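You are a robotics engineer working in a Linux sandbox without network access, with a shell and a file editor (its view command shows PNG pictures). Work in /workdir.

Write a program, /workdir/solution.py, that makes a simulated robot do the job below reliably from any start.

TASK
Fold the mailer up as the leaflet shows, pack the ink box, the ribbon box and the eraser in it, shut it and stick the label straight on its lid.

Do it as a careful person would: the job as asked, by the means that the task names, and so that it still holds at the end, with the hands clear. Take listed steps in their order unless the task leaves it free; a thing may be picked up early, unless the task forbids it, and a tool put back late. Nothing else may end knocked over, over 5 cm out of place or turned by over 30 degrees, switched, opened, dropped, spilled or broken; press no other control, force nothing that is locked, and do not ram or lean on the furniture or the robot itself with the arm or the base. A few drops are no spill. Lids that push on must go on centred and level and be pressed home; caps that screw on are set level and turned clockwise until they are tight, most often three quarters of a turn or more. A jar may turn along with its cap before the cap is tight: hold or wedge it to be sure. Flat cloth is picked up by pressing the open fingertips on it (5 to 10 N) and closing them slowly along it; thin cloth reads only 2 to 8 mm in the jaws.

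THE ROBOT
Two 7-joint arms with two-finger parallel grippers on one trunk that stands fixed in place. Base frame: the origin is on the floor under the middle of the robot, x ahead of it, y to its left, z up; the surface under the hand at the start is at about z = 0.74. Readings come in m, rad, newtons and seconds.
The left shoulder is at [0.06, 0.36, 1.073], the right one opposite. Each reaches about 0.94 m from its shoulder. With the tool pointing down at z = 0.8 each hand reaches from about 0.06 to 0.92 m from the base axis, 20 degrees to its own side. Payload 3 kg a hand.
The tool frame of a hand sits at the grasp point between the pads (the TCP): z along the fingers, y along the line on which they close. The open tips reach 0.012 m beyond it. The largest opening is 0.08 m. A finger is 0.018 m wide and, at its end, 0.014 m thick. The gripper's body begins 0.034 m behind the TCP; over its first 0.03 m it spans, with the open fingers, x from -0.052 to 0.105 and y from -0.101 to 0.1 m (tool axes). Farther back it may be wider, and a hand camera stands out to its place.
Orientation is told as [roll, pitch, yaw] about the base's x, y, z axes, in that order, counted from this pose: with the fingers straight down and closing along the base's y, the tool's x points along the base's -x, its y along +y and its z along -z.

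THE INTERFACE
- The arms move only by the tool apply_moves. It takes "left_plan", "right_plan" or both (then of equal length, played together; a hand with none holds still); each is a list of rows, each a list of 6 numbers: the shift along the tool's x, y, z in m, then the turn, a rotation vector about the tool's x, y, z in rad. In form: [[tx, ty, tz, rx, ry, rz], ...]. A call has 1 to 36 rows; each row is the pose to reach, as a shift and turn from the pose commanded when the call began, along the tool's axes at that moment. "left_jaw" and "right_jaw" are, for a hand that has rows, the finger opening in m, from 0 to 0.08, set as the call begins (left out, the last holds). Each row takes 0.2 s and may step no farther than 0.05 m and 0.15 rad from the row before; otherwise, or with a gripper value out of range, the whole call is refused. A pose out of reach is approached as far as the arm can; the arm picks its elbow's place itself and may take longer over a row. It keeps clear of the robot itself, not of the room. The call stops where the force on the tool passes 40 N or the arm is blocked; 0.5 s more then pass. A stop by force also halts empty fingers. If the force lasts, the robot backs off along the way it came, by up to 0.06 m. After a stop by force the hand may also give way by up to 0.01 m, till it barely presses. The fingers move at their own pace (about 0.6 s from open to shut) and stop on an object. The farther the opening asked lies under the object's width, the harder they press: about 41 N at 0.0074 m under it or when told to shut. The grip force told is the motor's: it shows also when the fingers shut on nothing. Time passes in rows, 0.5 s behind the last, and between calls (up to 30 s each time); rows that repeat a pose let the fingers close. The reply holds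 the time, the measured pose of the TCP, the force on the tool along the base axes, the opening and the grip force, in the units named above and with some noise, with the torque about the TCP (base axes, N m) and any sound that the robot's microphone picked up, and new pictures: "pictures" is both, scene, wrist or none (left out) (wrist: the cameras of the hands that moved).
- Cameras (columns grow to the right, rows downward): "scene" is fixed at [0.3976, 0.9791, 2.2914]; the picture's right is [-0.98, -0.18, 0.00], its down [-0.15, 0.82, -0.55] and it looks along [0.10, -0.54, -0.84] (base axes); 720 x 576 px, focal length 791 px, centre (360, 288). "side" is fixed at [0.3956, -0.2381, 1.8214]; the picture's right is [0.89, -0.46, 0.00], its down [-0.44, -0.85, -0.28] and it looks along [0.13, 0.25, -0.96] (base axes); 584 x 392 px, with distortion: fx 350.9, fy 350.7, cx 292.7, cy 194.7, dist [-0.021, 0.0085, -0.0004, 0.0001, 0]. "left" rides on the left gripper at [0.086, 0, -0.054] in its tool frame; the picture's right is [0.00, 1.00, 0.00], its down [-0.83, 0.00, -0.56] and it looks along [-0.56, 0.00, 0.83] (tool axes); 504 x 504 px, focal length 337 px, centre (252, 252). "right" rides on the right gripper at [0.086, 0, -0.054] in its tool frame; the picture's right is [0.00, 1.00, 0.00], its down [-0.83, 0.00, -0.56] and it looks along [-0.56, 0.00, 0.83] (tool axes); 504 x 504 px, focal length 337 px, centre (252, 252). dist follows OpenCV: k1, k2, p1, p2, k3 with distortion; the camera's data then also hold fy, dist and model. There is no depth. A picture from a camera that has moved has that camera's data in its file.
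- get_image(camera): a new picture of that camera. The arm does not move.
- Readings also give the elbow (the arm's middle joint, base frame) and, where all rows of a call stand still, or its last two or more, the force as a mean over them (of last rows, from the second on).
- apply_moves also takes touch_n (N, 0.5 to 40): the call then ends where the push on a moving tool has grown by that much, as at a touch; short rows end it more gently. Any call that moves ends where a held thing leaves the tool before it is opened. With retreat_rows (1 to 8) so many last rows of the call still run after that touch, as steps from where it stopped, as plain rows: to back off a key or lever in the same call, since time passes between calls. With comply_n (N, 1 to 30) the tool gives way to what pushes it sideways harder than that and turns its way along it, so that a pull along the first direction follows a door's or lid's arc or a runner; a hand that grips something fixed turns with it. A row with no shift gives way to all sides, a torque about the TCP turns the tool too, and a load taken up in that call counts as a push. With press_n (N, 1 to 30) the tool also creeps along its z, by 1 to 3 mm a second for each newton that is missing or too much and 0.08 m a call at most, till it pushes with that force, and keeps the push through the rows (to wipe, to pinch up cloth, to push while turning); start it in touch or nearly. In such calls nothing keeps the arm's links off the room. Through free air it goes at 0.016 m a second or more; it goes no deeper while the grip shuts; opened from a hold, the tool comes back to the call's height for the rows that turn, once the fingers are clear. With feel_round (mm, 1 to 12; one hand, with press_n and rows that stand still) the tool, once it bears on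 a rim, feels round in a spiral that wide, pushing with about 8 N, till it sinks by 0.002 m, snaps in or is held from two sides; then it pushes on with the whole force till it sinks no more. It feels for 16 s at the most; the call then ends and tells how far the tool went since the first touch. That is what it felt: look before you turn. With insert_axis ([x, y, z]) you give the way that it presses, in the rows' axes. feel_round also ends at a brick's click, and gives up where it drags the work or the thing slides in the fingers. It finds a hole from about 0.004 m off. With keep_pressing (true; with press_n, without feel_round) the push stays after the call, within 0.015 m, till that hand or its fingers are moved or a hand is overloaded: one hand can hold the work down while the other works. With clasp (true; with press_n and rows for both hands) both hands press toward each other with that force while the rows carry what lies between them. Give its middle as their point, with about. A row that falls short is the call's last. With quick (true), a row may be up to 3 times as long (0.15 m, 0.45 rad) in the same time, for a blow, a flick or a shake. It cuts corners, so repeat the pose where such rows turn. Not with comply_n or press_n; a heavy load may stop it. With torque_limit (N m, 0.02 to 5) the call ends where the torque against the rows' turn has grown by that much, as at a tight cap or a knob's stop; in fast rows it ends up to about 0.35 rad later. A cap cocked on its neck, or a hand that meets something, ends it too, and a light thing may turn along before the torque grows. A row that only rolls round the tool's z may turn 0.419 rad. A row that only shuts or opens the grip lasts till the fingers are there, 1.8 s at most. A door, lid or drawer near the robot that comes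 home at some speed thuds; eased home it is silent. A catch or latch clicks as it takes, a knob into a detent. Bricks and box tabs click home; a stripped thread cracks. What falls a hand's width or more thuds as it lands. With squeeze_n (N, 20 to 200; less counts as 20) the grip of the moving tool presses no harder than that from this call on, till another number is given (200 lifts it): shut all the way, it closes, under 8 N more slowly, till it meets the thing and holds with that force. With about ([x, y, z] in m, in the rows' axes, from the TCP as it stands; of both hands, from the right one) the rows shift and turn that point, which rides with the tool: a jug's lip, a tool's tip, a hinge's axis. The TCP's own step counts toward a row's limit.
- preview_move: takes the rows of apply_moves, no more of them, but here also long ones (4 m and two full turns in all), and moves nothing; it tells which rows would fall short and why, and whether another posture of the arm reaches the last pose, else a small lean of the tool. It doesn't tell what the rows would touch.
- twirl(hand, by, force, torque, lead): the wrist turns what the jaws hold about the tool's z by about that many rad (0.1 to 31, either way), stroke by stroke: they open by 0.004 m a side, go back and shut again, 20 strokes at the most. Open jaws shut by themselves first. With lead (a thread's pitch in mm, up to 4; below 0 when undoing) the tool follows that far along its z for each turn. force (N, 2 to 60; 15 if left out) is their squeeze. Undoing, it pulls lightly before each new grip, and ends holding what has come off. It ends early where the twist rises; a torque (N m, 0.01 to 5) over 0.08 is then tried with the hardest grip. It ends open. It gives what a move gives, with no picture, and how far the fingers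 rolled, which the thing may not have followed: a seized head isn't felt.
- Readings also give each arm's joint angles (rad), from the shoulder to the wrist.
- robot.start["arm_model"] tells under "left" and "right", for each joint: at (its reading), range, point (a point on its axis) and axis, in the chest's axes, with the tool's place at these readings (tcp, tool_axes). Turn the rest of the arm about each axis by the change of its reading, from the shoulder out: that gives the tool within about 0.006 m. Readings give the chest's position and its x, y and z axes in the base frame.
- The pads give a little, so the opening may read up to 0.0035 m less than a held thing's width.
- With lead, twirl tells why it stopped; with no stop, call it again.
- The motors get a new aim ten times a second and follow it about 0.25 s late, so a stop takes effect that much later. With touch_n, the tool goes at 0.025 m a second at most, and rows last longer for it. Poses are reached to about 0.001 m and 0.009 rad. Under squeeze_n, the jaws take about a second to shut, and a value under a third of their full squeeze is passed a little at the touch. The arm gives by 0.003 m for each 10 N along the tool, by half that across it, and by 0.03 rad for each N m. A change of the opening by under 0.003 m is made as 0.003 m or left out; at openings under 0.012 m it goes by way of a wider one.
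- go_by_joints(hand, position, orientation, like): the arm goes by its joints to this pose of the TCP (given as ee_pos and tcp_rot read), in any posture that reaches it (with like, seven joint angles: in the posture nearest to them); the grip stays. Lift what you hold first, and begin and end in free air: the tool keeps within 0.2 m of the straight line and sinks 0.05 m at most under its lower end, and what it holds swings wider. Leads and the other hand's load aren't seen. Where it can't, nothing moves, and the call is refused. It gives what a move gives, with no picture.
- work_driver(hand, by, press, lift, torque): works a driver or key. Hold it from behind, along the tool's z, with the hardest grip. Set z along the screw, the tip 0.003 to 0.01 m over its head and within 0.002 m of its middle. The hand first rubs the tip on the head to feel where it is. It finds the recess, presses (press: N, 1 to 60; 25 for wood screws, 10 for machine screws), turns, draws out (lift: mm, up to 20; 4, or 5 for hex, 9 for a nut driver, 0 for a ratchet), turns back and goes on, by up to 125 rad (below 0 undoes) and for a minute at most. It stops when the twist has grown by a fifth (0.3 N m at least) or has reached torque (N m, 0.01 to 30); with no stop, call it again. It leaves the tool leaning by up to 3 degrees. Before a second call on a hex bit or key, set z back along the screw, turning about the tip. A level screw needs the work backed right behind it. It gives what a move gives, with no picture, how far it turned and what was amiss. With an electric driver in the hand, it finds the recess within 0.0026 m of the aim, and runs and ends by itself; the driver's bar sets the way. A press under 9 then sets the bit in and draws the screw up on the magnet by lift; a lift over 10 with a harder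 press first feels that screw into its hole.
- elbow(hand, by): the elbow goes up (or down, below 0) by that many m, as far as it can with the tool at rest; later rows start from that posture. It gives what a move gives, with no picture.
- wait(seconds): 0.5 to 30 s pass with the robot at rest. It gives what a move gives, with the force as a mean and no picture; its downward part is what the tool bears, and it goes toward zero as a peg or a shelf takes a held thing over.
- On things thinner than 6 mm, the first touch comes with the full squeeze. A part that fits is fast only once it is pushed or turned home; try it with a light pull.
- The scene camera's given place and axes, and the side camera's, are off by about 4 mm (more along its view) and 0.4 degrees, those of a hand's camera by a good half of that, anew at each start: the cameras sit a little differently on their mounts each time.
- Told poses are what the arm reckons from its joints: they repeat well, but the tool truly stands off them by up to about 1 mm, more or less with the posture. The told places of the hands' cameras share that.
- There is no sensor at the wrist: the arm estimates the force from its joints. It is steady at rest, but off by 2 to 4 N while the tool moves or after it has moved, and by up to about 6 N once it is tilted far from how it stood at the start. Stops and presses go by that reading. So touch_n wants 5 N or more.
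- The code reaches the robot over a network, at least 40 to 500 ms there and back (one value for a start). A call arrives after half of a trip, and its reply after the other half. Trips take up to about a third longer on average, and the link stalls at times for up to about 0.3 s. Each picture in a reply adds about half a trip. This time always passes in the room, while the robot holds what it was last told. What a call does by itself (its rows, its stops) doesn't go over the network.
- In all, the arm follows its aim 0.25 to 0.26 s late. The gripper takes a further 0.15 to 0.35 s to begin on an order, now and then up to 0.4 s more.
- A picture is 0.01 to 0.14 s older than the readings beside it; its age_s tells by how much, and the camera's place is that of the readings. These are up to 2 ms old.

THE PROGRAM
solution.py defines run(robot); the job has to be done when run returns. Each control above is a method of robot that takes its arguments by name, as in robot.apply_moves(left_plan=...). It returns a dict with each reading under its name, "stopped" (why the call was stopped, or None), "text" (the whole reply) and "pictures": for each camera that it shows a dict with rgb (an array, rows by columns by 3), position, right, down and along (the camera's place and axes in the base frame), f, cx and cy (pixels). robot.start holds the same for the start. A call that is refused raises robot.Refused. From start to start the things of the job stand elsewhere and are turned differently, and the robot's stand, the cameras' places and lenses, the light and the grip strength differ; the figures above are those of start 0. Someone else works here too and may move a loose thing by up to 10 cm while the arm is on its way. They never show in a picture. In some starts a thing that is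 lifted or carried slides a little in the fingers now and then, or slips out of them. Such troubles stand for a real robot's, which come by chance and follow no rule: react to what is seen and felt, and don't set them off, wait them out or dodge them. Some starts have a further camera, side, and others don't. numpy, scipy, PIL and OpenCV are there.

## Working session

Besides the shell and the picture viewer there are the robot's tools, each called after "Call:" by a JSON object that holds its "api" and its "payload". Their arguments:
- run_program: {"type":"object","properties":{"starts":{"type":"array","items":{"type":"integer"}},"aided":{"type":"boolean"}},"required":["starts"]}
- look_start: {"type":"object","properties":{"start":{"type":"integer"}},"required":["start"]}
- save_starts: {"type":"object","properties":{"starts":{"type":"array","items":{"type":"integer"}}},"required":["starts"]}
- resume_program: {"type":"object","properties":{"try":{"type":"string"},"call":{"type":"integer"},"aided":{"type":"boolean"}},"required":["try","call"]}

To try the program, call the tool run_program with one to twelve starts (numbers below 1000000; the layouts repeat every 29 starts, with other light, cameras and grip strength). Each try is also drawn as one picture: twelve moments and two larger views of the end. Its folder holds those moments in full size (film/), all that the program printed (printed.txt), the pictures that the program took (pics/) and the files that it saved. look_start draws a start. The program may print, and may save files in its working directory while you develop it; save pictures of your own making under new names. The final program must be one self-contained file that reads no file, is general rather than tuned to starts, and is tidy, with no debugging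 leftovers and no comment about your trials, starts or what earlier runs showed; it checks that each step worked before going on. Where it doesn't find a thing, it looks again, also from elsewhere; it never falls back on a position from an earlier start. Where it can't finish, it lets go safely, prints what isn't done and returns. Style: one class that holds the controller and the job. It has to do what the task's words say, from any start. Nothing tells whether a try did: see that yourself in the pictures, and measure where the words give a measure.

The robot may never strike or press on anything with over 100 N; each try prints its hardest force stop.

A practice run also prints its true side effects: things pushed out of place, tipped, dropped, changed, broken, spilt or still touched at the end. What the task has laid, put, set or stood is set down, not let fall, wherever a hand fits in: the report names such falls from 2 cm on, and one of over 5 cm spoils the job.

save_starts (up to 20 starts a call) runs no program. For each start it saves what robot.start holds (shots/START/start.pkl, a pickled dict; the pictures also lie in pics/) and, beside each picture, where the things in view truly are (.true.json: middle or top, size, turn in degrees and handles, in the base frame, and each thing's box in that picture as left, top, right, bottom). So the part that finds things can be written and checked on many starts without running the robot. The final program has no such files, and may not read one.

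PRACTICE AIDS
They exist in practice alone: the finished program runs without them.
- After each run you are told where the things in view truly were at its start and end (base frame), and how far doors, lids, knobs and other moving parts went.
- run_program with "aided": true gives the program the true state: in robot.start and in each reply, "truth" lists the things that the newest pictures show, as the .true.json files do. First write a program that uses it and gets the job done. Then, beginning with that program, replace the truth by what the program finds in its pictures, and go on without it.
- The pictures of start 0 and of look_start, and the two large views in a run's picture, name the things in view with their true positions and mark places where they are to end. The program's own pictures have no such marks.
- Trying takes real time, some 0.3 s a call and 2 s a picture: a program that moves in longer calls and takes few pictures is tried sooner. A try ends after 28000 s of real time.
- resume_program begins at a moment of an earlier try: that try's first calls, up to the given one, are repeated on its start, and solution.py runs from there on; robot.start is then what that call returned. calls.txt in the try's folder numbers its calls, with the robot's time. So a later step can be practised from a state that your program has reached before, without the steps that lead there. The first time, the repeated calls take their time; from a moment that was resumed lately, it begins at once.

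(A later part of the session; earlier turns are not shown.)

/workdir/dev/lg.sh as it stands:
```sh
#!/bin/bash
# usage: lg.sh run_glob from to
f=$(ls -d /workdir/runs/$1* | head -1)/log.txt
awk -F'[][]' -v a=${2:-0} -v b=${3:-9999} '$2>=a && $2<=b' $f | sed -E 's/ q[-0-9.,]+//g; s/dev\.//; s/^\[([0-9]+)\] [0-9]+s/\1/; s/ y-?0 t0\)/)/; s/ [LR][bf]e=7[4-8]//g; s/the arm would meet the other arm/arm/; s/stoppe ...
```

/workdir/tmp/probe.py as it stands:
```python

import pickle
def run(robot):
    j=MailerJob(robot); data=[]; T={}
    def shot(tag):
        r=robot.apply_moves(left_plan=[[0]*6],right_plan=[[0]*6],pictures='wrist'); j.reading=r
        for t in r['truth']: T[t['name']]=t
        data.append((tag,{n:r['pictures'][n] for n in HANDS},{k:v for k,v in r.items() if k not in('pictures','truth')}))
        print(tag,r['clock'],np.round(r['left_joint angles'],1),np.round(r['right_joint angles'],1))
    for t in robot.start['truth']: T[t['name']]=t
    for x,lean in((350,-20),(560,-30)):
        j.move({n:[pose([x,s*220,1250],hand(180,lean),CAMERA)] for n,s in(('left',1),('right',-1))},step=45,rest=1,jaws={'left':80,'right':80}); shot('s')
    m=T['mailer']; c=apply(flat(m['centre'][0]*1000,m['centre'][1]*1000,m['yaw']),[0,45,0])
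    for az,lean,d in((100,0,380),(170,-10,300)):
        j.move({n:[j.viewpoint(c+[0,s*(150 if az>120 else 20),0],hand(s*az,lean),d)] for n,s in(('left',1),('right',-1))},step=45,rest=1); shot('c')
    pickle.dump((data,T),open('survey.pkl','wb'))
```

```bash
cd /workdir; for f in runs/1[01]*/log.txt; do awk -v f=$f '/pinch_wing R/{n++; if(n==2||n==3){match($0,/M\([^)]*\)/); m=substr($0,RSTART,RLENGTH); match($0,/Rw=[-0-9]+/); w=substr($0,RSTART,RLENGTH); match($0,/lid=[-0-9]+/); l=substr($0,RSTART,RLENGTH); match($0,/tuck=[-0-9]+/); t=substr($0,RSTART,RLENGTH); s=s" "$4" "$5" "m" "w" "l" "t}} END{if(n)print f,s}' $f; done | sed 's/runs.//; s/.log.txt//' | tail -60
```

```text
103_start2  R(97.8,90.0,102.8) F(0,3,-1) M(3,2,2 y2 t0) Rw=9 lid=-2 tuck=55 R(79.7,50.3,103.1) F(3,1,-2) M(1,2,2 y1 t0) Rw=88 lid=-2 tuck=55
104_start1  R(97.6,91.1,102.7) F(2,0,1) M(2,4,2 y2 t0) Rw=8 lid=-2 tuck=54 R(79.0,51.2,102.7) F(4,-1,1) M(1,4,2 y2 t0) Rw=90 lid=-2 tuck=54
104_start3  R(96.9,89.5,103.2) F(2,3,-4) M(2,2,2 y2 t0) Rw=6 lid=-2 tuck=54 R(81.4,50.5,102.6) F(8,3,-2) M(-4,-5,2 y-3 t0) Rw=68 lid=-3 tuck=54
104_start4  R(97.6,90.1,102.8) F(7,5,-1) M(3,2,1 y1 t0) Rw=7 lid=-1 tuck=56 R(82.0,50.8,103.8) F(10,2,-1) M(-3,-7,1 y-4 t0) Rw=71 lid=-4 tuck=56
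104_start8  R(96.9,90.1,102.8) F(1,3,2) M(3,1,2 y1 t0) Rw=3 lid=-2 tuck=55 R(81.4,51.7,103.3) F(7,1,1) M(-4,-8,2 y-4 t0) Rw=62 lid=-4 tuck=55
108_start10  R(97.1,90.2,102.4) F(0,-1,3) M(1,3,2 y2 t0) Rw=5  tuck=54 R(81.0,51.3,102.5) F(5,-2,5) M(-5,-4,2 y-2 t0) Rw=70 lid=-2 tuck=54
108_start11  R(97.9,90.1,102.6) F(-3,-3,1) M(2,3,1 y2 t0) Rw=5  tuck=52 R(81.5,51.0,103.3) F(1,2,2) M(-5,-6,1 y-4 t0) Rw=63 lid=-3 tuck=52
108_start12  R(97.2,90.2,102.7) F(1,4,-0) M(3,4,3 y2 t1) Rw=8 lid=-2 tuck=56 R(79.8,50.6,102.5) F(1,1,0) M(1,2,3 y1 t1) Rw=90 lid=-3 tuck=56
108_start13  R(97.8,90.7,101.5) F(0,5,-1) M(2,3,2 y2 t0) Rw=8 lid=-1 tuck=54 R(79.1,50.9,102.3) F(2,1,1) M(0,3,2 y1 t0) Rw=89 lid=-2 tuck=54
108_start15  R(97.3,89.8,102.5) F(-0,2,-2) M(0,1,2 y2 t0) Rw=6 lid=-2 tuck=56 R(81.2,50.4,103.3) F(4,1,-1) M(-4,-4,2 y-1 t0) Rw=73 lid=-3 tuck=56
108_start22  R(97.0,90.4,102.3) F(1,1,-2) M(2,3,2 y2 t0) Rw=8 lid=-1 tuck=55 R(78.6,50.8,102.9) F(3,2,-1) M(1,3,1 y1 t0) Rw=89 lid=-2 tuck=55
108_start4  R(97.4,89.2,102.2) F(6,2,0) M(1,2,2 y1 t0) Rw=6 lid=-2 tuck=55 R(81.2,50.5,102.0) F(10,3,-2) M(-5,-6,1 y-4 t0) Rw=65 lid=-3 tuck=55
108_start6  R(97.5,90.6,102.4) F(2,3,-2) M(2,3,2 y3 t1) Rw=7 lid=-2 tuck=54 R(79.2,51.0,102.4) F(5,3,0) M(-0,2,2 y2 t0) Rw=86 lid=-2 tuck=54
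108_start7  R(97.4,90.0,103.0) F(3,6,1) M(1,4,1 y1 t0) Rw=10  tuck=56 R(78.7,50.3,103.3) F(3,4,2) M(1,4,1 y1 t0) Rw=90 lid=-1 tuck=56
108_start9  R(97.6,90.2,102.4) F(0,3,1) M(2,2,2 y1 t0) Rw=4 lid=-2 tuck=54 R(81.6,50.8,102.6) F(5,3,2) M(-6,-6,2 y-4 t0) Rw=62 lid=-4 tuck=54
110_start5  R(97.3,90.4,102.6) F(2,1,-1) M(2,3,1 y2 t0) Rw=8 lid=-1 tuck=56 R(79.0,50.3,102.1) F(4,-1,-1) M(0,1,1 y1 t0) Rw=87 lid=-2 tuck=56
111_start16  R(96.4,90.3,102.6) F(4,1,-1) M(2,2,1 y2 t0) Rw=7 lid=-1 tuck=55 R(80.3,51.5,103.3) F(7,2,0) M(-3,-4,1 y-2 t0) Rw=77 lid=-3 tuck=55
111_start17  R(98.3,90.0,102.8) F(1,0,-3) M(2,2,2 y1 t0) Rw=5 lid=-2 tuck=55 R(82.2,50.9,102.5) F(3,2,-2) M(-4,-7,2 y-4 t0) Rw=64 lid=-4 tuck=55
111_start18  R(97.3,90.5,102.1) F(-2,5,-2) M(2,3,2 y2 t0) Rw=9 lid=-1 tuck=54 R(79.1,51.1,102.4) F(-1,3,-1) M(-0,3,2 y2 t0) Rw=88 lid=-2 tuck=54
111_start19  R(97.6,90.1,102.9) F(1,3,4) M(2,3,2 y2 t0) Rw=8 lid=-1 tuck=55 R(80.5,50.7,102.6) F(3,2,3) M(0,2,2 y1 t0) Rw=86 lid=-2 tuck=55
111_start20  R(97.7,90.3,102.5) F(2,3,-4) M(2,2,2 y2 t0) Rw=7 lid=-1 tuck=55 R(80.8,50.0,102.4) F(4,1,-3) M(-1,-1,2 y0 t0) Rw=82 lid=-2 tuck=55
111_start21  R(97.6,89.2,101.9) F(1,3,-2) M(2,3,2 y2 t1) Rw=6 lid=-2 tuck=54 R(82.1,50.8,101.8) F(3,4,-1) M(-5,-7,2 y-3 t0) Rw=64 lid=-4 tuck=54
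111_start23  R(97.2,91.1,102.8) F(3,2,-3) M(2,3,2 y2 t0) Rw=7 lid=-1 tuck=55 R(79.5,51.9,102.8) F(3,1,-2) M(0,2,2 y1 t0) Rw=87 lid=-2 tuck=55
111_start27  R(98.2,90.7,102.6) F(2,2,-3) M(-1,3,2 y2 t0) Rw=6 lid=-1 tuck=52 R(81.4,51.3,101.4) F(4,2,-2) M(-6,-5,1 y-3 t0) Rw=66 lid=-3 tuck=52
113_start28  R(98.4,89.6,102.5) F(-0,6,2) M(2,3,2 y2 t0) Rw=8 lid=-1 tuck=54 R(80.7,50.1,102.2) F(2,6,3) M(1,2,2 y2 t0) Rw=85 lid=-2 tuck=54
113_start30  R(97.2,90.7,103.0) F(1,6,1) M(2,3,2 y2 t0) Rw=8 lid=-2 tuck=55 R(78.9,51.2,103.2) F(3,1,3) M(1,3,2 y2 t0) Rw=88 lid=-2 tuck=55
113_start31  R(98.0,90.1,102.5) F(6,4,-3) M(1,2,2 y2 t0) Rw=8 lid=-1 tuck=55 R(79.7,50.1,102.5) F(5,1,-4) M(-1,1,1 y0 t0) Rw=85 lid=-2 tuck=55
113_start36  R(97.5,89.0,101.8) F(1,0,-0) M(1,-2,2 y1 t0) Rw=3 lid=-3 tuck=55 R(81.0,50.3,102.5) F(5,-4,3) M(-8,-10,2 y-5 t0) Rw=57 lid=-4 tuck=55
113_start38  R(97.1,89.3,102.9) F(1,1,-2) M(3,2,2 y2 t1) Rw=5 lid=-2 tuck=55 R(81.8,51.4,101.8) F(4,1,-1) M(-5,-8,2 y-4 t1) Rw=62 lid=-4 tuck=55
113_start43  R(97.8,90.2,102.3) F(0,3,1) M(2,2,2 y2 t0) Rw=6 lid=-2 tuck=55 R(80.6,51.7,102.6) F(4,3,0) M(-3,-4,2 y-2 t0) Rw=72 lid=-3 tuck=55
113_start51  R(98.0,89.4,102.4) F(3,1,1) M(3,1,2 y2 t0) Rw=6 lid=-2 tuck=55 R(81.5,51.4,102.8) F(8,2,1) M(-5,-9,2 y-4 t0) Rw=62 lid=-4 tuck=55
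113_start53  R(97.1,90.4,102.4) F(1,3,1) M(2,3,1 y2 t0) Rw=7 lid=-1 tuck=54 R(80.2,50.4,102.5) F(3,1,0) M(-0,0,1 y0 t0) Rw=83 lid=-2 tuck=54
113_start56  R(97.6,89.4,102.8) F(1,2,-1) M(3,3,2 y1 t0) Rw=7 lid=-1 tuck=55 R(81.6,50.0,103.1) F(5,3,-2) M(-4,-6,2 y-4 t0) Rw=68 lid=-3 tuck=55
114_start36  R(105.0,89.7,103.2) F(-2,1,-1) M(1,3,1 y3 t0) Rw=11 lid=-1 tuck=56 R(79.5,49.0,103.2) F(2,-2,1) M(-0,2,1 y2 t0) Rw=86 lid=-2 tuck=56
115_start29  R(103.8,89.8,103.1) F(1,4,-1) M(2,2,2 y0 t0) Rw=3 lid=-2 tuck=52 R(80.9,50.5,102.9) F(5,2,-1) M(-8,-8,2 y-6 t0) Rw=59 lid=-4 tuck=52
115_start33  R(105.1,90.2,102.2) F(0,3,0) M(3,4,1 y3 t0) Rw=10 lid=-1 tuck=54 R(79.4,49.5,102.1) F(1,2,-0) M(2,3,1 y2 t0) Rw=89 lid=-2 tuck=54
115_start34  R(105.0,90.3,102.1) F(-3,5,-4) M(2,3,2 y2 t0) Rw=9 lid=-1 tuck=54 R(79.8,49.6,102.5) F(-0,2,-2) M(1,3,1 y1 t0) Rw=88 lid=-2 tuck=54
115_start37  R(105.4,89.8,102.3) F(1,4,-2) M(3,2,2 y2 t0) Rw=9 lid=-2 tuck=56 R(80.2,50.2,102.6) F(3,3,-2) M(0,1,2 y1 t0) Rw=86 lid=-2 tuck=56
115_start39  R(105.6,89.1,102.8) F(1,-0,2) M(2,-1,2 y1 t0) Rw=4 lid=-3 tuck=52 R(81.7,49.8,102.6) F(7,-2,4) M(-6,-8,2 y-5 t0) Rw=61 lid=-4 tuck=52
115_start41  R(105.7,89.8,101.3) F(2,2,-0) M(2,3,2 y2 t0) Rw=8 lid=-2 tuck=56 R(80.0,49.6,101.7) F(6,-0,1) M(-0,2,2 y1 t0) Rw=85 lid=-2 tuck=56
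115_start44  R(104.4,90.1,103.0) F(-2,1,-0) M(3,2,2 y2 t0) Rw=8 lid=-2 tuck=56 R(79.4,49.7,102.5) F(1,1,1) M(-0,2,2 y1 t0) Rw=86 lid=-2 tuck=56
115_start46  R(105.2,90.2,103.4) F(0,-1,2) M(4,1,2 y3 t0) Rw=6 lid=-2 tuck=55 R(79.5,49.8,103.4) F(3,1,3) M(-0,-1,2 y-0 t0) Rw=86 lid=-2 tuck=55
```

```bash
cd /workdir; dev/lg.sh 115_start39 455 530 170; grep -n "lid=-2[0-9] tuck" runs/115_start29/marks.txt | tail -3 | cut -c1-120
```

```text
455 fold_lid_flaps.pinch_wing L(-64.6,41.5,116.9) F(-2,1,-3) o24.8 M(-0,2,4 y0 t2) front=91 Lbe=89 Lr=88 Lw=135 lid=-5 Rbe=89 Rfe=89 Ri=90 Ro=90 Rr=89
456 fold_lid_flaps.pinch_wing L(-63.3,51.3,117.1) F(-1,-1,1) o5.9 M(-0,2,3 y0 t1) front=91 Lr=88 Lw=172 lid=-3 Rbe=89 Rfe=89 Ri=90 Ro=90 Rr=89 tuck=-1
457 attempt.fold_lid_flaps R(65.8,-51.0,27.8) F(-0,0,-1) o29.5 M(1,0,3 y1 t1) front=91 Lr=88 Lw=172 lid=-4 Rbe=89 Rfe=89 Ri=90 Ro=90 Rr=89 tuck=-1
458 attempt.fold_lid_flaps R(130.4,-69.6,110.3) F(-0,0,-0) o29.5 M(1,0,3 y1 t1) back=91 Lbe=89 Li=92 Lo=90 Lr=88 Lw=172 lid=-5 Rfe=89 Rr=89 tuck=-1
459 fold_lid_flaps.nudge L(-63.5,51.4,114.8) F(0,-1,2) o5.9 M(2,0,2 y1 t0) back=91 Lbe=89 Li=92 Lo=90 Lr=88 Lw=172 lid=-4 Rfe=89 Rr=89 tuck=-1
460 fold_lid_flaps.fold_tuck R(5.1,100.9,197.6) F(1,-0,-2) o39.7 M(2,0,2 y1 t0) back=91 Lbe=89 Lfe=89 Li=92 Lo=90 Lr=88 Lw=172 lid=-4 tuck=-1
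461 fold_lid_flaps.fold_tuck R(4.6,45.7,162.4) F(1,-1,3) o39.7 M(-0,3,1 y-2 t0) back=90 Lbe=89 Lfe=89 Li=92 Lo=90 Lr=87 Lw=172 lid=4 tuck=81
462 fold_lid_flaps.fold_tuck R(4.5,40.8,150.9) F(-0,2,8) o39.4 M(-0,4,1 y-3 t0) back=90 Lbe=89 Lfe=89 Li=92 Lo=90 Lr=87 Lw=172 lid=5 tuck=104
463 fold_lid_flaps.fold_tuck R(5.1,34.2,223.9) F(-1,-2,0) o39.7 M(2,1,2) back=90 front=91 Lbe=89 Lfe=89 Li=92 Lo=90 Lr=87 Lw=172 lid=-1 tuck=52
464 travel.glide R(218.0,79.7,230.4) F(1,-1,0) o43.7 M(2,1,1 y1 t0) back=90 front=91 Lbe=89 Lfe=89 Li=92 Lo=90 Lr=87 Lw=172 lid=-2 tuck=52
465 travel.straighten R(218.1,80.2,229.5) F(0,-1,1) o43.7 M(3,1,1 y2 t0) back=90 front=91 Lbe=89 Lfe=89 Li=92 Lo=90 Lr=87 Lw=172 lid=-3 tuck=52
466 travel.glide R(199.7,79.7,230.1) F(1,-0,0) o43.7 M(3,1,1 y2 t0) back=90 front=91 Lbe=89 Lfe=89 Li=92 Lo=90 Lr=87 Lw=172 lid=-3 tuck=52
467 fold_lid_flaps.pinch_wing R(105.9,101.7,102.3) F(2,-2,4) o43.7 M(3,1,2 y2 t0) Lbe=89 Li=92 Lo=90 Lr=87 Lw=172 lid=-3 Rbe=89 Rr=89 tuck=52
468 fold_lid_flaps.pinch_wing R(105.6,89.1,102.8) F(1,-0,2) o43.4 M(2,-1,2 y1 t0) Lbe=89 Li=92 Lo=90 Lr=87 Lw=172 lid=-3 Rbe=89 Rr=89 Rw=4 tuck=52
469 fold_lid_flaps.pinch_wing R(81.7,49.8,102.6) F(7,-2,4) o43.7 M(-6,-8,2 y-5 t0) Lbe=89 Li=92 Lr=87 Lw=172 lid=-4 Rbe=89 Ri=90 Rr=89 Rw=61 tuck=52 MOVED ribbon box [-12
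470 fold_lid_flaps.pinch_wing R(74.2,52.4,104.4) F(11,0,3) o43.7 M(-11,-11,2 y-7 t0) Lbe=89 Li=92 Lo=90 Lr=87 Lw=172 lid=-5 Rbe=89 Rr=89 Rw=61 tuck=52
471 fold_lid_flaps.pinch_wing R(77.6,43.3,109.3) F(14,-1,0) o26.0 M(-12,-13,4 y-9 t1) Lbe=89 Li=92 Lo=90 Lr=87 Lw=172 lid=-6 Rbe=89 Rr=89 Rw=69 tuck=52
472 fold_lid_flaps.pinch_wing R(73.7,43.4,116.9) F(24,-2,1) o26.0 M(-14,-13,7 y-9 t4) Lbe=89 Li=92 Lr=87 Lw=172 lid=-6 Rbe=89 Ri=90 Rr=89 Rw=85 tuck=52
473 fold_lid_flaps.pinch_wing R(70.8,53.5,117.6) F(17,-1,1) o0.0 M(-9,4,7 y1 t3) Lbe=89 Lr=87 Lw=172 lid=-1 Rbe=89 Ri=90 Ro=90 Rr=89 Rw=93 tuck=52 MOVED mailer [17. -5.  
474 recover.let_go L(-69.2,53.2,115.2) F(-11,-1,2) o26.7 M(-15,3,4 y0 t2) Lbe=89 Lr=87 Lw=159 lid=-2 Rbe=89 Ri=90 Ro=90 Rr=89 Rw=92 tuck=52
475 let_go.glide L(-63.4,51.3,184.6) F(1,1,-0) o26.7 M(-39,-1,1 y-9 t0) back=90 Lw=104 lid=-8 Rbe=89 Rfe=89 Ri=91 Ro=90 Rr=89 Rw=51 tuck=42 MOVED mailer [-5. 24. -3.] -9 
476 recover.let_go R(63.2,51.0,118.4) F(1,-0,1) o20.1 M(-42,-4,1 y-12 t0) back=90 Lw=104 lid=-8 Rbe=89 Rfe=89 Ri=91 Ro=90 Rr=89 Rw=51 tuck=42
477 let_go.glide R(63.2,51.0,188.3) F(1,-2,2) o20.1 M(-43,-5,1 y-13 t0) back=90 Lbe=89 Li=92 Lr=87 Lw=103 lid=-9 Rbe=89 Rr=89 Rw=51 tuck=42
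478 travel.glide R(202.2,38.8,246.7) F(1,-1,-2) o79.7 M(-43,-5,1 y-13 t0) back=90 Lbe=89 Lfe=89 Li=92 Lo=90 Lr=87 Lw=103 lid=-9 Rw=51 tuck=42
479 travel.straighten R(209.0,38.9,245.6) F(-1,-0,-1) o79.7 M(-43,-5,1 y-13 t0) back=90 Lbe=89 Lfe=89 Li=92 Lo=90 Lr=87 Lw=103 lid=-9 Rw=51 tuck=42
480 travel.glide R(144.4,40.4,246.3) F(1,-1,-1) o79.7 M(-43,-5,1 y-13 t0) back=90 Lbe=89 Lfe=89 Li=92 Lo=90 Lr=87 Lw=103 lid=-9 Rw=51 tuck=42
481 travel.glide L(-137.4,38.3,245.0) F(2,1,-1) o80.0 M(-43,-5,1 y-13 t0) Lbe=89 Lfe=89 Li=92 Lo=90 Lr=87 Lw=103 lid=-9 Rr=89 Rw=51 tuck=42
482 travel.glide L(-137.1,38.1,244.9) F(2,1,-1) o80.0 M(-43,-5,1 y-13 t0) Lbe=89 Lfe=89 Li=92 Lo=90 Lr=87 Lw=103 lid=-9 Rr=89 Rw=51 tuck=42
483 watch.look L(-137.1,38.1,244.9) F(2,1,-1) o80.0 R(144.4,40.5,246.5) F(-0,1,-2) o79.7 M(-43,-5,1 y-13 t0) Lbe=89 Lfe=89 Li=92 Lo=90 Lr=87 Lw=103 lid=-9 Rr=89 Rw=51 tuc
484 travel.glide L(-143.9,40.3,246.4) F(2,1,1) o80.0 M(-1,-9,1 y-5 t0) Lbe=89 Lfe=89 Li=92 Lo=90 Lr=87 Lw=103 lid=-9 Rr=89 Rw=51 tuck=42
485 travel.glide L(-143.8,40.3,246.8) F(2,1,1) o80.0 M(-1,-9,1 y-5 t0) Lbe=89 Lfe=89 Li=92 Lo=90 Lr=87 Lw=103 lid=-9 Rr=89 Rw=51 tuck=42
486 travel.glide R(144.6,39.8,246.5) F(1,0,-1) o79.7 M(-1,-9,1 y-5 t0) Lbe=89 Li=92 Lo=90 Lr=87 Lw=103 lid=-9 Rbe=89 Rr=89 Rw=51 tuck=42
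487 travel.glide R(144.6,39.9,246.7) F(-0,0,-1) o79.7 M(-1,-9,1 y-5 t0) Lbe=89 Li=92 Lo=90 Lr=87 Lw=103 lid=-9 Rbe=89 Rr=89 Rw=51 tuck=42
488 watch.look L(-143.8,40.2,246.7) F(2,2,1) o80.0 R(144.5,39.9,246.7) F(-0,0,-1) o79.7 M(-1,-9,1 y-5 t0) Lbe=89 Li=92 Lo=90 Lr=87 Lw=103 lid=-9 Rbe=89 Rr=89 Rw=51 tuck=4
489 travel.glide L(-371.8,-81.4,300.3) F(3,1,2) o80.0 M(-0,-7,1 y-1 t0) back=90 Lw=103 lid=-9 Rbe=89 Rfe=89 Ri=91 Ro=90 Rr=89 Rw=51 tuck=42
490 travel.glide L(-371.7,-81.3,300.0) F(3,1,1) o80.0 M(-0,-7,1 y-1 t0) back=90 Lw=103 lid=-9 Rbe=89 Rfe=89 Ri=91 Ro=90 Rr=89 Rw=51 tuck=42
491 travel.glide R(92.1,-5.0,219.9) F(0,1,1) o55.5 M(-0,-7,1 y-1 t0) back=90 Lw=103 lid=-9 Rbe=89 Rfe=89 Ri=91 Ro=90 Rr=89 Rw=51 tuck=42
492 travel.glide R(91.9,-4.5,132.8) F(3,-1,5) o55.5 M(2,0,1) back=90 front=90 lid=-6 Rbe=89 Rfe=89 Ri=91 Ro=90 Rr=88 Rw=38 tuck=42 STOP row 5 (right hand):  at 40 N (the 
493 travel.glide R(92.0,0.4,122.4) F(-1,-1,6) o55.5 M(2,3,20 y-0 t21) back=89 front=90 lid=26 Rbe=89 Rfe=89 Ri=86 Ro=90 Rr=93 Rw=40 tuck=42 MOVED mailer [ 3. -1. 19.] 0 M
494 recover.let_go R(92.2,0.0,124.5) F(2,-2,5) o75.6 M(2,2,19 y-0 t20) back=89 front=90 lid=19 Rbe=89 Rfe=89 Ri=86 Ro=90 Rr=93 Rw=39 tuck=42
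495 let_go.glide R(92.9,0.6,192.9) F(-0,0,0) o75.6 M(6,5,1 y5 t0) front=90 Lw=103 lid=-3 Rbe=89 Rfe=89 Ri=86 Ro=90 Rr=93 Rw=40 tuck=42 MOVED mailer [  2.  -4. -18.] 5 MOV
496 travel.glide R(145.5,41.6,246.3) F(-1,-1,-1) o79.7 M(6,5,1 y5 t0) back=89 Lw=103 lid=-3 Rbe=89 Rfe=89 Ri=86 Ro=90 Rr=93 Rw=40 tuck=42
497 travel.glide R(145.3,41.4,246.2) F(-1,-1,-1) o79.7 M(6,5,1 y5 t0) back=89 Lw=103 lid=-3 Rbe=89 Rfe=89 Ri=86 Ro=90 Rr=93 Rw=40 tuck=42
498 travel.glide L(-144.3,39.8,245.0) F(-0,1,0) o80.0 M(6,5,1 y5 t0) Lbe=89 Lr=87 Lw=103 lid=-3 Rbe=89 Ri=86 Ro=90 Rr=93 Rw=40 tuck=42
499 travel.glide L(-144.5,39.8,245.4) F(-0,1,1) o80.0 M(6,5,1 y5 t0) Lbe=89 Lr=87 Lw=103 lid=-3 Rbe=89 Ri=86 Ro=90 Rr=93 Rw=40 tuck=42
500 watch.look L(-144.5,39.8,245.3) F(-0,1,1) o80.0 R(145.3,41.4,246.3) F(1,-1,-1) o79.7 M(6,5,1 y5 t0) Lbe=89 Lr=87 Lw=103 lid=-3 Rbe=89 Ri=86 Ro=90 Rr=93 Rw=40 tuck=42
501 travel.glide L(-376.1,-62.8,299.7) F(1,2,1) o80.0 M(0,-6,1) back=89 Lw=103 lid=-3 Rbe=89 Rfe=89 Ri=86 Ro=90 Rr=93 Rw=40 tuck=42
502 travel.glide L(-376.0,-62.6,299.4) F(1,2,1) o80.0 M(0,-6,1) back=89 Lw=103 lid=-3 Rbe=89 Rfe=89 Ri=86 Ro=90 Rr=93 Rw=40 tuck=42
503 travel.glide R(92.3,-5.2,219.5) F(0,0,1) o55.5 M(0,-6,1) back=89 Lw=103 lid=-3 Rbe=89 Rfe=89 Ri=86 Ro=90 Rr=93 Rw=40 tuck=42
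504 travel.glide R(91.9,-5.5,131.5) F(2,-2,5) o55.5 M(4,2,2 y3 t0) back=89 front=90 lid=2 Rbe=89 Rfe=89 Ri=86 Ro=90 Rr=93 Rw=38 tuck=42 STOP row 5 (right hand):  at 40 N 
505 travel.glide R(91.9,-1.2,122.4) F(-1,-2,6) o55.5 M(6,1,15 y5 t15) back=89 front=90 lid=26 Rbe=89 Rfe=89 Ri=86 Ro=90 Rr=93 Rw=40 tuck=42 STOP row 3 (right hand):  at 4
506 recover.let_go R(91.5,-2.0,125.9) F(2,-1,5) o76.3 M(7,0,14 y6 t14) back=89 front=90 lid=18 Rbe=89 Rfe=89 Ri=86 Ro=90 Rr=93 Rw=39 tuck=42
507 let_go.glide R(92.9,-1.7,192.8) F(1,-1,1) o76.3 M(9,1,1 y7 t0) front=90 Lw=103 lid=-2 Rbe=89 Rfe=89 Ri=86 Ro=90 Rr=93 Rw=40 tuck=42
508 travel.glide R(146.4,41.1,245.5) F(1,-0,-1) o80.0 M(9,1,1 y7 t0) back=89 Lw=103 lid=-2 Rbe=89 Rfe=89 Ri=86 Ro=90 Rr=93 Rw=40 tuck=42
509 travel.glide R(145.2,41.2,245.5) F(0,-1,-1) o80.0 M(9,1,1 y7 t0) back=89 Lw=103 lid=-2 Rbe=89 Rfe=89 Ri=86 Ro=90 Rr=93 Rw=40 tuck=42
510 travel.glide L(-144.7,39.8,245.7) F(-0,0,3) o80.0 M(9,1,1 y7 t0) Lbe=89 Lr=87 Lw=103 lid=-2 Rbe=89 Ri=86 Ro=90 Rr=93 Rw=40 tuck=42
511 travel.glide L(-144.1,40.3,245.8) F(-0,1,2) o80.0 M(9,1,1 y7 t0) Lbe=89 Lr=87 Lw=103 lid=-2 Rbe=89 Ri=86 Ro=90 Rr=93 Rw=40 tuck=42
512 watch.look L(-144.1,40.3,245.8) F(-0,1,2) o80.0 R(145.3,40.9,245.7) F(1,0,-0) o80.0 M(9,1,1 y7 t0) Lbe=89 Lr=87 Lw=103 lid=-2 Rbe=89 Ri=86 Ro=90 Rr=93 Rw=40 tuck=42
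513 travel.glide L(-381.1,-16.3,299.9) F(3,2,-0) o80.0 M(0,-4,1) back=89 Lw=103 lid=-2 Rbe=89 Rfe=89 Ri=86 Ro=90 Rr=93 Rw=40 tuck=42
514 travel.glide L(-381.2,-16.7,299.5) F(3,2,-0) o80.0 M(0,-4,1) back=89 Lw=103 lid=-2 Rbe=89 Rfe=89 Ri=86 Ro=90 Rr=93 Rw=40 tuck=42
515 travel.glide R(92.7,-5.1,220.2) F(2,-0,1) o56.1 M(0,-4,1) front=90 Lw=103 lid=-2 Rbe=89 Rfe=89 Ri=86 Ro=90 Rr=93 Rw=40 tuck=42
516 travel.glide R(93.8,2.8,122.3) F(0,-2,6) o56.1 M(1,-1,23 y1 t22) back=89 front=90 lid=29 Rbe=89 Rfe=89 Ri=86 Ro=90 Rr=93 Rw=32 tuck=42 MOVED mailer [ 3. -1. 22.] 1 MO
517 travel.glide R(93.5,4.5,121.6) F(-0,-2,8) o56.1 M(2,-2,23 y2 t23) back=89 front=90 lid=29 Rbe=89 Rfe=89 Ri=86 Ro=90 Rr=93 Rw=33 tuck=42 STOP row 2 (right hand):  at 4
518 recover.let_go R(93.3,5.4,123.3) F(-1,-1,7) o76.0 M(2,-3,23 y3 t22) back=89 front=90 lid=21 Rbe=89 Rfe=89 Ri=86 Ro=90 Rr=93 Rw=32 tuck=42
519 let_go.glide R(93.9,4.8,189.0) F(1,-1,1) o76.0 M(9,1,1 y8 t0) front=90 Lw=103 lid=-2 Rbe=89 Rfe=89 Ri=86 Ro=90 Rr=93 Rw=40 tuck=42 MOVED mailer [  4.  -7. -22.] 5 MOV
520 travel.glide R(145.6,41.1,243.1) F(0,-0,-1) o80.0 M(9,1,1 y8 t0) back=89 Lw=103 lid=-2 Rbe=89 Rfe=89 Ri=86 Ro=90 Rr=93 Rw=40 tuck=42
521 travel.glide R(145.5,41.1,243.3) F(0,-0,-1) o80.0 M(9,1,1 y8 t0) back=89 Lw=103 lid=-2 Rbe=89 Rfe=89 Ri=86 Ro=90 Rr=93 Rw=40 tuck=42
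522 travel.glide L(-144.5,39.9,246.2) F(1,1,2) o80.0 M(9,1,1 y8 t0) Lbe=89 Lr=87 Lw=103 lid=-2 Rbe=89 Ri=86 Ro=90 Rr=93 Rw=40 tuck=42
523 travel.glide L(-144.7,39.9,246.2) F(1,1,2) o80.0 M(9,1,1 y8 t0) Lbe=89 Lr=87 Lw=103 lid=-2 Rbe=89 Ri=86 Ro=90 Rr=93 Rw=40 tuck=42
524 watch.look L(-144.7,39.9,246.2) F(1,1,2) o80.0 R(145.7,41.1,243.3) F(0,-1,-2) o80.0 M(9,1,1 y8 t0) Lbe=89 Lr=87 Lw=103 lid=-2 Rbe=89 Ri=86 Ro=90 Rr=93 Rw=40 tuck=42
525 travel.glide R(125.9,-9.9,220.4) F(1,0,3) o56.1 M(0,-3,1) Lr=87 Lw=103 lid=-2 Rbe=89 Rfe=89 Ri=86 Ro=90 Rr=93 Rw=40 tuck=42
526 travel.glide R(95.4,3.0,121.4) F(1,-1,6) o56.1 M(2,-0,23 y1 t22) back=89 front=90 lid=29 Rbe=89 Rfe=89 Ri=86 Ro=90 Rr=93 Rw=32 tuck=42 MOVED mailer [ 3. -1. 22.] 1 MO
527 travel.glide R(95.9,5.4,121.2) F(2,-2,9) o56.1 M(3,-1,23 y2 t22) back=89 front=90 lid=28 Rbe=89 Rfe=89 Ri=86 Ro=90 Rr=93 Rw=32 tuck=42 STOP row 2 (right hand):  at 42
528 recover.let_go R(95.6,6.3,122.9) F(0,-2,6) o76.0 M(3,-2,23 y3 t22) back=89 front=90 lid=20 Rbe=89 Rfe=89 Ri=86 Ro=90 Rr=93 Rw=31 tuck=42
529 let_go.glide R(96.4,5.7,188.3) F(0,0,1) o76.0 M(10,2,1 y8 t0) front=90 Lw=103 lid=-1 Rbe=89 Rfe=89 Ri=86 Ro=90 Rr=93 Rw=40 tuck=42 MOVED mailer [  5.  -6. -22.] 5 MOV
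530 travel.glide R(145.1,42.2,243.1) F(-0,-1,-1) o80.0 M(10,2,1 y8 t0) Lr=86 Lw=103 lid=-1 Rbe=89 Rfe=89 Ri=86 Ro=90 Rr=93 Rw=40 tuck=42
18:[343] 736s inspect 0.86 lid=-28 tuck=-3 Lo=90 Lr=88 Li=92 |  M(-0,-1,1 y0 t0) Lbe=89 Lo=90 Lr=88 lid=-28 Rbe=89 Ro=90
23:[400] 849s inspect 0.85 lid=-28 tuck=-3 |  M(-0,-1,1 y0 t0) Lbe=89 Li=91 Lo=90 Lr=88 lid=-28 Rbe=89 Rr=89 tuck=-1
```

```bash
cd /workdir; cat src/b_motion.py; cat dev/mk.sh dev/final.sh
```

```text
    # ---------------------------------------------------------------- moving

    def measured(self, name):
        turn = Rotation.from_euler('xyz', self.reading[name + '_tcp_rot']).as_matrix() @ hand(180)
        return pose(1000 * np.array(self.reading[name + '_ee_pos']), turn, (0, 0, -TIP))

    def rows(self, name, poses):
        """The poses as rows of apply_moves."""
        shift = pose([0, 0, -TIP])
        start = np.linalg.inv(self.aim[name] @ shift)
        steps = [start @ target @ shift for target in poses]
        return [[*(step[:3, 3] / 1000).tolist(), *Rotation.from_matrix(step[:3, :3]).as_rotvec().tolist()]
                for step in steps]

    def subdivide(self, paths, step, turn):
        """Paths of equal length whose rows are at most `step` mm and `turn` degrees apart."""
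        legs = max(len(path) for path in paths.values())
        paths = {name: [self.aim[name], *path, *[path[-1]] * (legs - len(path))] for name, path in paths.items()}
        result = {name: [] for name in paths}
        for leg in range(legs):
            ends = {name: (path[leg], path[leg + 1]) for name, path in paths.items()}
            turns = {name: Rotation.from_matrix(a[:3, :3].T @ b[:3, :3]) for name, (a, b) in ends.items()}
            count = max(max(np.linalg.norm(b[:3, 3] - a[:3, 3]) / step, np.degrees(turns[name].magnitude()) / turn)
                        for name, (a, b) in ends.items())
            count = int(np.ceil(count - 1e-6))
            for name, (a, b) in ends.items():
                for part in np.arange(1, count + 1) / count:
                    result[name].append(pose(a[:3, 3] + part * (b[:3, 3] - a[:3, 3]),
                                             a[:3, :3] @ (turns[name] ** part).as_matrix()))
        return result

    def move(self, paths, step=30, turn=7, rest=1, jaw=None, patient=True, **options):
        """Takes the hands through their poses. Returns whether a touch that was asked for ended it.
        Card that slips under a finger gives a jolt that stops both arms; after one such stop they go on."""
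        paths = {name: path + [paths[name][-1]] * (rest + (not path)) for name, path in self.subdivide(paths, step, turn).items()}
        orders = {}
        for name in paths:
            if jaw not in (None, self.jaw.get(name)):
                self.jaw[name], orders[name + '_jaw'] = jaw, jaw / 1000
        while any(paths.values()):
            plans = {name: self.rows(name, path[:22]) for name, path in paths.items()}
            count = len(next(iter(plans.values())))
            self.reading = self.robot.apply_moves(**{name + '_plan': rows for name, rows in plans.items()},
                                                  **orders, **options)
            stop = self.reading['stopped']
            if not stop and 'out of reach' not in self.reading['text']:
                orders = {}
                self.aim.update({name: path[count - 1] for name, path in paths.items()})
                paths = {name: path[count:] for name, path in paths.items()}
                continue
            before, self.aim = self.aim, {name: self.measured(name) for name in HANDS}
            if orders:
                self.jaw.update(dict.fromkeys(paths))
            if not stop:
                raise RuntimeError('a pose is out of reach')
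            if 'as was asked' in stop:
                return True
            if 'left the tool' not in stop:
                if not patient or max(np.linalg.norm(self.reading[name + '_wrist_force']) for name in HANDS) > 25:
                    raise RuntimeError(stop)
                patient = False
            for name in before.keys() - paths.keys():
                if np.linalg.norm((before[name] - self.aim[name])[:3, 3]) > 2:
                    self.move({name: [before[name]]}, step=3, patient=False)
            row = re.search(r'row (\d+)', stop)
            count = max(int(row.group(1)) - 2, 0) if row else count - 1
            return self.move({name: path[count:] for name, path in paths.items()}, step, turn, 4, jaw, patient, **options)
        return False

    def settle(self, targets, **options):
        """Moves through free air and takes up what the hands stand off their aim."""
        self.move({name: [target] for name, target in targets.items()}, step=20, rest=2, **options)
        self.aim.update({name: self.measured(name) for name in targets})

    @staticmethod
    def twist(name, target):
        """The hand's heading, counted outward from straight ahead, in the range that its wrist can turn through."""
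        side = np.cross(target[:3, 1], [0, 0, -1])
        return wrap(-SIGN[name] * np.degrees(np.arctan2(side[1], side[0])) - 125) + 125

    @staticmethod
    def wrist_room(name, target):
        """How much nearer to the shoulder the wrist could come in this pose."""
        offset = apply(target, (0, 0, -WRIST)) - SHOULDER[name]
        along = offset @ target[:3, 2]
        return np.hypot(along, np.sqrt(offset @ offset - along ** 2) - 88) - 211

    def roomy(self, name, target):
        """The pose, shifted ahead as far as it takes to keep the wrist off the shoulder."""
        while self.wrist_room(name, target) < 8:
            target = pose([2, 0, 0]) @ target
        return target

    def glide(self, name, path, step=40, **options):
        """Moves a hand through free air, swerving from the path where that passes too near the shoulder."""
        way = [self.roomy(name, row) for row in self.subdivide({name: path}, step, 8)[name]]
        self.move({name: way or [self.aim[name]]}, step=1.2 * step, turn=8.1, **options)

    def travel(self, name, target, height=110, jaw=None):
        """Goes up, out to its own side, along while it turns the way round that the wrist allows, in and down.
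        An arm that has wound itself up on the way is unwound high above the table."""
        start, sign, via = self.aim[name], SIGN[name], []
        twists = self.twist(name, start), self.twist(name, target)
        if np.linalg.norm((target - start)[:2, 3]) > 25 or np.ptp(twists) > 20:
            first, last = (at_least(end, height) for end in (start, target))
            out, back = (pose([0, -sign * max(sign * (end - self.aim[PARTNER[name]])[1, 3] + 280, 0), 0]) @ end
                         for end in (first, last))
            halfway = [pose((out + back)[:3, 3] / 2, hand(-sign * np.mean(twists)))] * int(np.ptp(twists) > 140)
            aloft = pose([530, -sign * max(380, -sign * back[1, 3]), TABLE + 340], back[:3, :3])
            upright = back[2, 2] < -cos(32)
            try:
                self.glide(name, [first, out, *halfway, back], rest=0, jaw=jaw)
                wound = upright and (np.abs(self.reading[name + '_joint angles'])[[2, 4]] > (1.3, 2)).any()
                if wound:
                    self.glide(name, [at_least(back, 340), aloft], rest=0)
            except RuntimeError as trouble:
                lowest = 60 if 'at its end' in self.reading['text'] else 115
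                wound = 'out of reach' in str(trouble) and self.aim[name][2, 3] > TABLE + lowest
                if not wound:
                    raise
            if wound:
                self.straighten(name, aloft)
                self.glide(name, [at_least(back, 340), back], rest=0)
            elif upright:
                self.straighten(name)
            via = [last]
        self.glide(name, [*via, target], step=30, rest=2, jaw=jaw)
        self.aim[name] = self.measured(name)

    def in_turn(self, middle):
        """The hands in the order in which they can part: first the one that is farthest across the `middle` (y)."""
        return sorted(HANDS, key=lambda name: SIGN[name] * (middle - self.aim[name][1, 3]))

    def withdraw(self, name):
        side = -SIGN[name]
        self.travel(name, pose([480, side * (380 + max(side * self.base[1, 3], 0)), 1040], hand(180)), height=200)

    def straighten(self, name, goal=None):
        """Brings the elbow up and a little outward, away from the other arm; the hand ends at `goal`, or where it is."""
        target, joints = self.aim[name] if goal is None else goal, np.array(self.reading[name + '_joint angles'])
        x, y = (apply(target, (0, 0, -WRIST)) - SHOULDER[name])[:2]
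        bearing = SIGN[name] * np.arctan2(y, x)
        like = np.array([bearing - 0.2, joints[1], 0.2, joints[3], 0, max(joints[5], 0.5),
                         np.radians(self.twist(name, target) - 180) + bearing])
        if goal is None and abs(joints[2] - like[2]) < 0.25:
            return
        angles = Rotation.from_matrix(target[:3, :3] @ hand(180).T).as_euler('xyz')
        try:
            self.reading = self.robot.go_by_joints(hand=name, position=(apply(target, (0, 0, -TIP)) / 1000).tolist(),
                                                   orientation=angles.tolist(), like=like.tolist())
        except self.robot.Refused:
            return
        self.aim[name] = self.measured(name)

    def recover(self, trouble):
        """Sets down what is carried, lets go and lifts both hands after a step has failed."""
        print('trouble:', trouble)
        self.aim = {name: self.measured(name) for name in HANDS}
        for name in HANDS:
            try:
                if self.reading[name + '_opening'] > 0.02 and self.jaw.get(name) == 0:
                    self.move({name: [raised(self.aim[name], TABLE + 5 - self.aim[name][2, 3])]}, step=5, touch_n=6)
                if self.aim[name][2, 3] < TABLE + 150:
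                    self.let_go(name, 20)
            except RuntimeError as further:
                print('trouble:', further)

    def viewpoint(self, target, turn, distance):
        """The pose from which the hand's camera looks at `target`."""
        return pose(target, turn, CAMERA + distance * CAMERA_AXIS)

#!/bin/bash
# usage: mk.sh 'python body of run(robot)'
cd /workdir; (cat src/*.py | sed '/^def run(robot)/,$d'; cat dev/stub.py dev/probe.py; echo "def run(robot):"; echo "$1" | sed 's/^/    /') > solution.py; python3 -m pyflakes solution.py 2>/dev/null; python3 -m py_compile solution.py
#!/bin/bash
# builds the stripped, self-contained solution.py
cd /workdir; cat src/*.py | grep -v 'self\.mark(' > solution.py; python3 -m pyflakes solution.py 2>/dev/null; python3 -m py_compile solution.py; grep -n 'ab(' solution.py | grep -v 'rub_lab\|_label(' ; wc -l solution.py
```

```bash
cd /workdir
grep -n "trouble\|STOP\|out of reach" runs/115_start34/log.txt runs/115_start33/log.txt | sed -E 's/ q[-0-9.,]+//g' | cut -c1-330; cat runs/115_start34/printed.txt | grep -n trouble; grep -n "out of reach" runs/113_start33/log.txt | cut -c1-330 | head -5; sed -n '/def __init__/,/^$/p' src/a_head.py
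```

```text
runs/115_start34/log.txt:172:[171] 337s feel.nudge L(-177.8,-0.7,8.1) F(0,-1,1) o69.6 M(0,-1,2 y-0 t0) back=54 front=64 Lbe=-1 STOP stopped in row 3 (left hand): the arm was blocked (arm near the other arm); the commanded pose is now the meas
runs/115_start34/log.txt:173:[172] 338s feel.nudge L(-177.8,-0.7,8.2) F(0,-1,1) o69.6 M(0,-1,2 y-0 t0) back=54 front=64 Lbe=-1 STOP stopped in row 2 (left hand): the arm was blocked (arm near the other arm); the commanded pose is now the meas
runs/115_start34/log.txt:177:[176] 344s let_go.glide R(30.2,-104.3,141.3) F(-2,1,-0) o20.0 M(0,-1,2 y-0 t0) back=54 front=64 Lbe=-1 | right hand out of reach, approached as far as the arm can: row 3 (row 3: the arm would meet the other arm; short by 0.012 m and 0.0 rad)
runs/115_start34/log.txt:178:[177] 346s travel.glide R(30.1,-104.2,141.2) F(-2,1,-0) o79.9 M(0,-1,2 y-0 t0) back=54 front=64 Lbe=-1 | right hand out of reach, approached as far as the arm can: row 1 (row 1: the arm would meet the other arm; short by 0.024 m and 0.0 rad)
runs/115_start34/log.txt:201:[200] 396s travel.glide R(29.7,-104.7,172.0) F(-2,1,-3) o79.5 M(-8,39,2 y12 t0) back=55 front=64 Lbe=-1 lid=16 | right hand out of reach, approached as far as the arm can: row 3 (row 3: the arm would meet the other arm; short by 0.019 m and 0.0 rad)
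runs/115_start34/log.txt:218:[217] 433s attempt.crease_front R(30.4,-68.8,46.3) F(-0,-2,-2) o0.0 M(-0,0,2 y-0 t0) back=55 front=81 Lbe=-1 | right hand out of reach, approached as far as the arm can: row 17 (row 17: the arm would meet the other arm; short by 0.007 m and 0.0 rad)
runs/115_start34/log.txt:223:[222] 442s travel.glide R(30.3,-68.4,132.2) F(-1,0,-4) o79.5 M(-2,15,1 y3 t0) front=64 Lbe=-1 lid=16 | right hand out of reach, approached as far as the arm can: row 1 (row 1: the arm would meet the other arm; short by 0.021 m and 0.0 rad)
runs/115_start34/log.txt:342:[341] 705s latch.palm R(73.0,-19.7,18.5) F(-0,1,-1) o11.1 M(-17,-3,1 y1 t0) back=83 front=89 Lbe=77 lid=12 Rbe=90 Rfe=90 Ri=109 Ro=90 Rr=69 STOP stopped in row 4 (right hand): the held thing left the tool; the commanded pose is now the measured one
runs/115_start33/log.txt:195:[194] 389s travel.glide R(55.2,-120.1,92.6) F(-0,0,2) o79.9 M(2,4,1 y2 t0) front=7 | right hand out of reach, approached as far as the arm can: row 1 (row 1: joint 1 at its end (1 is at the shoulder); short by 0.03 m and 0.0 rad)
runs/115_start33/log.txt:225:[224] 457s travel.glide R(54.7,-120.1,90.2) F(-2,2,1) o79.6 M(1,2,2 y0 t0) front=67 | right hand out of reach, approached as far as the arm can: row 1 (row 1: joint 1 at its end (1 is at the shoulder); short by 0.033 m and 0.0 rad)
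runs/115_start33/log.txt:379:[378] 803s latch.palm R(70.7,-20.6,17.7) F(-2,1,2) o16.2 M(-20,-3,1 y0 t0) back=85 front=88 Lbe=77 lid=11 Rbe=89 Rfe=89 Ri=106 Ro=90 Rr=69 STOP stopped in row 4 (right hand): the held thing left the tool; the commanded pose is now the measured one
runs/115_start33/log.txt:435:[434] 925s latch.palm L(-88.7,-19.8,17.5) F(2,1,0) o15.8 M(-0,1,1 y0 t0) front=90 Lbe=89 Lfe=89 Li=102 Lo=89 Lr=72 Rfe=89 Ri=90 Ro=90 Rr=89 STOP stopped in row 5 (left hand): the held thing left the tool; the commanded pose is now the measured one
runs/115_start33/log.txt:625:[624] 1300s travel.glide R(19.3,-64.1,172.4) F(-1,2,1) o6.8 M(1,-1,1 y0 t0) LAB(21,-1,58 y-1 t3) back=91 front=89 Lr=88 lid=92 Rbe=89 Ri=92 Ro=90 Rr=88 Rw=92 tuck=88 | right hand out of reach, approached as far as the arm can: row 3 (row 3: joint 1 at its end (1 is at the shoulder); short by 0.028 m 
1:trouble: stopped in row 2 (left hand): the arm was blocked (arm near the other arm); the commanded pose is now the measured one
2:trouble: a pose is out of reach
3:trouble: a pose is out of reach
161:[160] 311s travel.glide R(54.5,-119.6,94.7) F(1,0,2) o79.6 q-1.7,0.2,0.2 M(1,2,2 y0 t0) front=66 | right hand out of reach, approached as far as the arm can: row 1 (row 1: joint 1 at its end (1 is at the shoulder); short by 0.027 m and 0.0 rad)
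163:[162] 313s let_go.glide R(54.5,-119.6,96.8) F(0,0,2) o79.6 q-1.6,0.4,0.2 M(1,2,2 y0 t0) front=66 | right hand out of reach, approached as far as the arm can: row 1 (row 1: joint 1 at its end (1 is at the shoulder); short by 0.015 m and 0.0 rad)
164:[163] 314s travel.glide R(54.3,-120.1,99.9) F(0,0,1) o79.6 q-1.6,0.7,0.3 M(1,2,2 y0 t0) front=66 | right hand out of reach, approached as far as the arm can: row 1 (row 1: joint 1 at its end (1 is at the shoulder); short by 0.029 m and 0.0 rad)
166:[165] 316s let_go.glide R(54.1,-119.7,100.9) F(-1,1,1) o79.6 q-1.5,1.0,0.4 M(1,2,2 y0 t0) front=66 | right hand out of reach, approached as far as the arm can: row 1 (row 1: joint 1 at its end (1 is at the shoulder); short by 0.016 m and 0.0 rad)
    def __init__(self, robot):
        self.robot = robot
        self.reading = robot.start
        self.aim = {name: self.measured(name) for name in HANDS}
        self.jaw = {}
        self.mount = {name: np.eye(4) for name in HANDS}
        self.grey = {}
        self.brown = {name: np.array([0.23, -0.015]) for name in HANDS}
        self.base = None
        self.main, self.other = 'right', 'left'
        self.items = {}
        self.label = self.grip = self.edge = self.room = self.footing = None
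        self.label_grips = [(0, 0), (0, -25), (180, 0), (180, -35), (180, -50), (0, -45)]
        self.angle = dict.fromkeys(HINGES, 0.0)
        self.ajar = False
```

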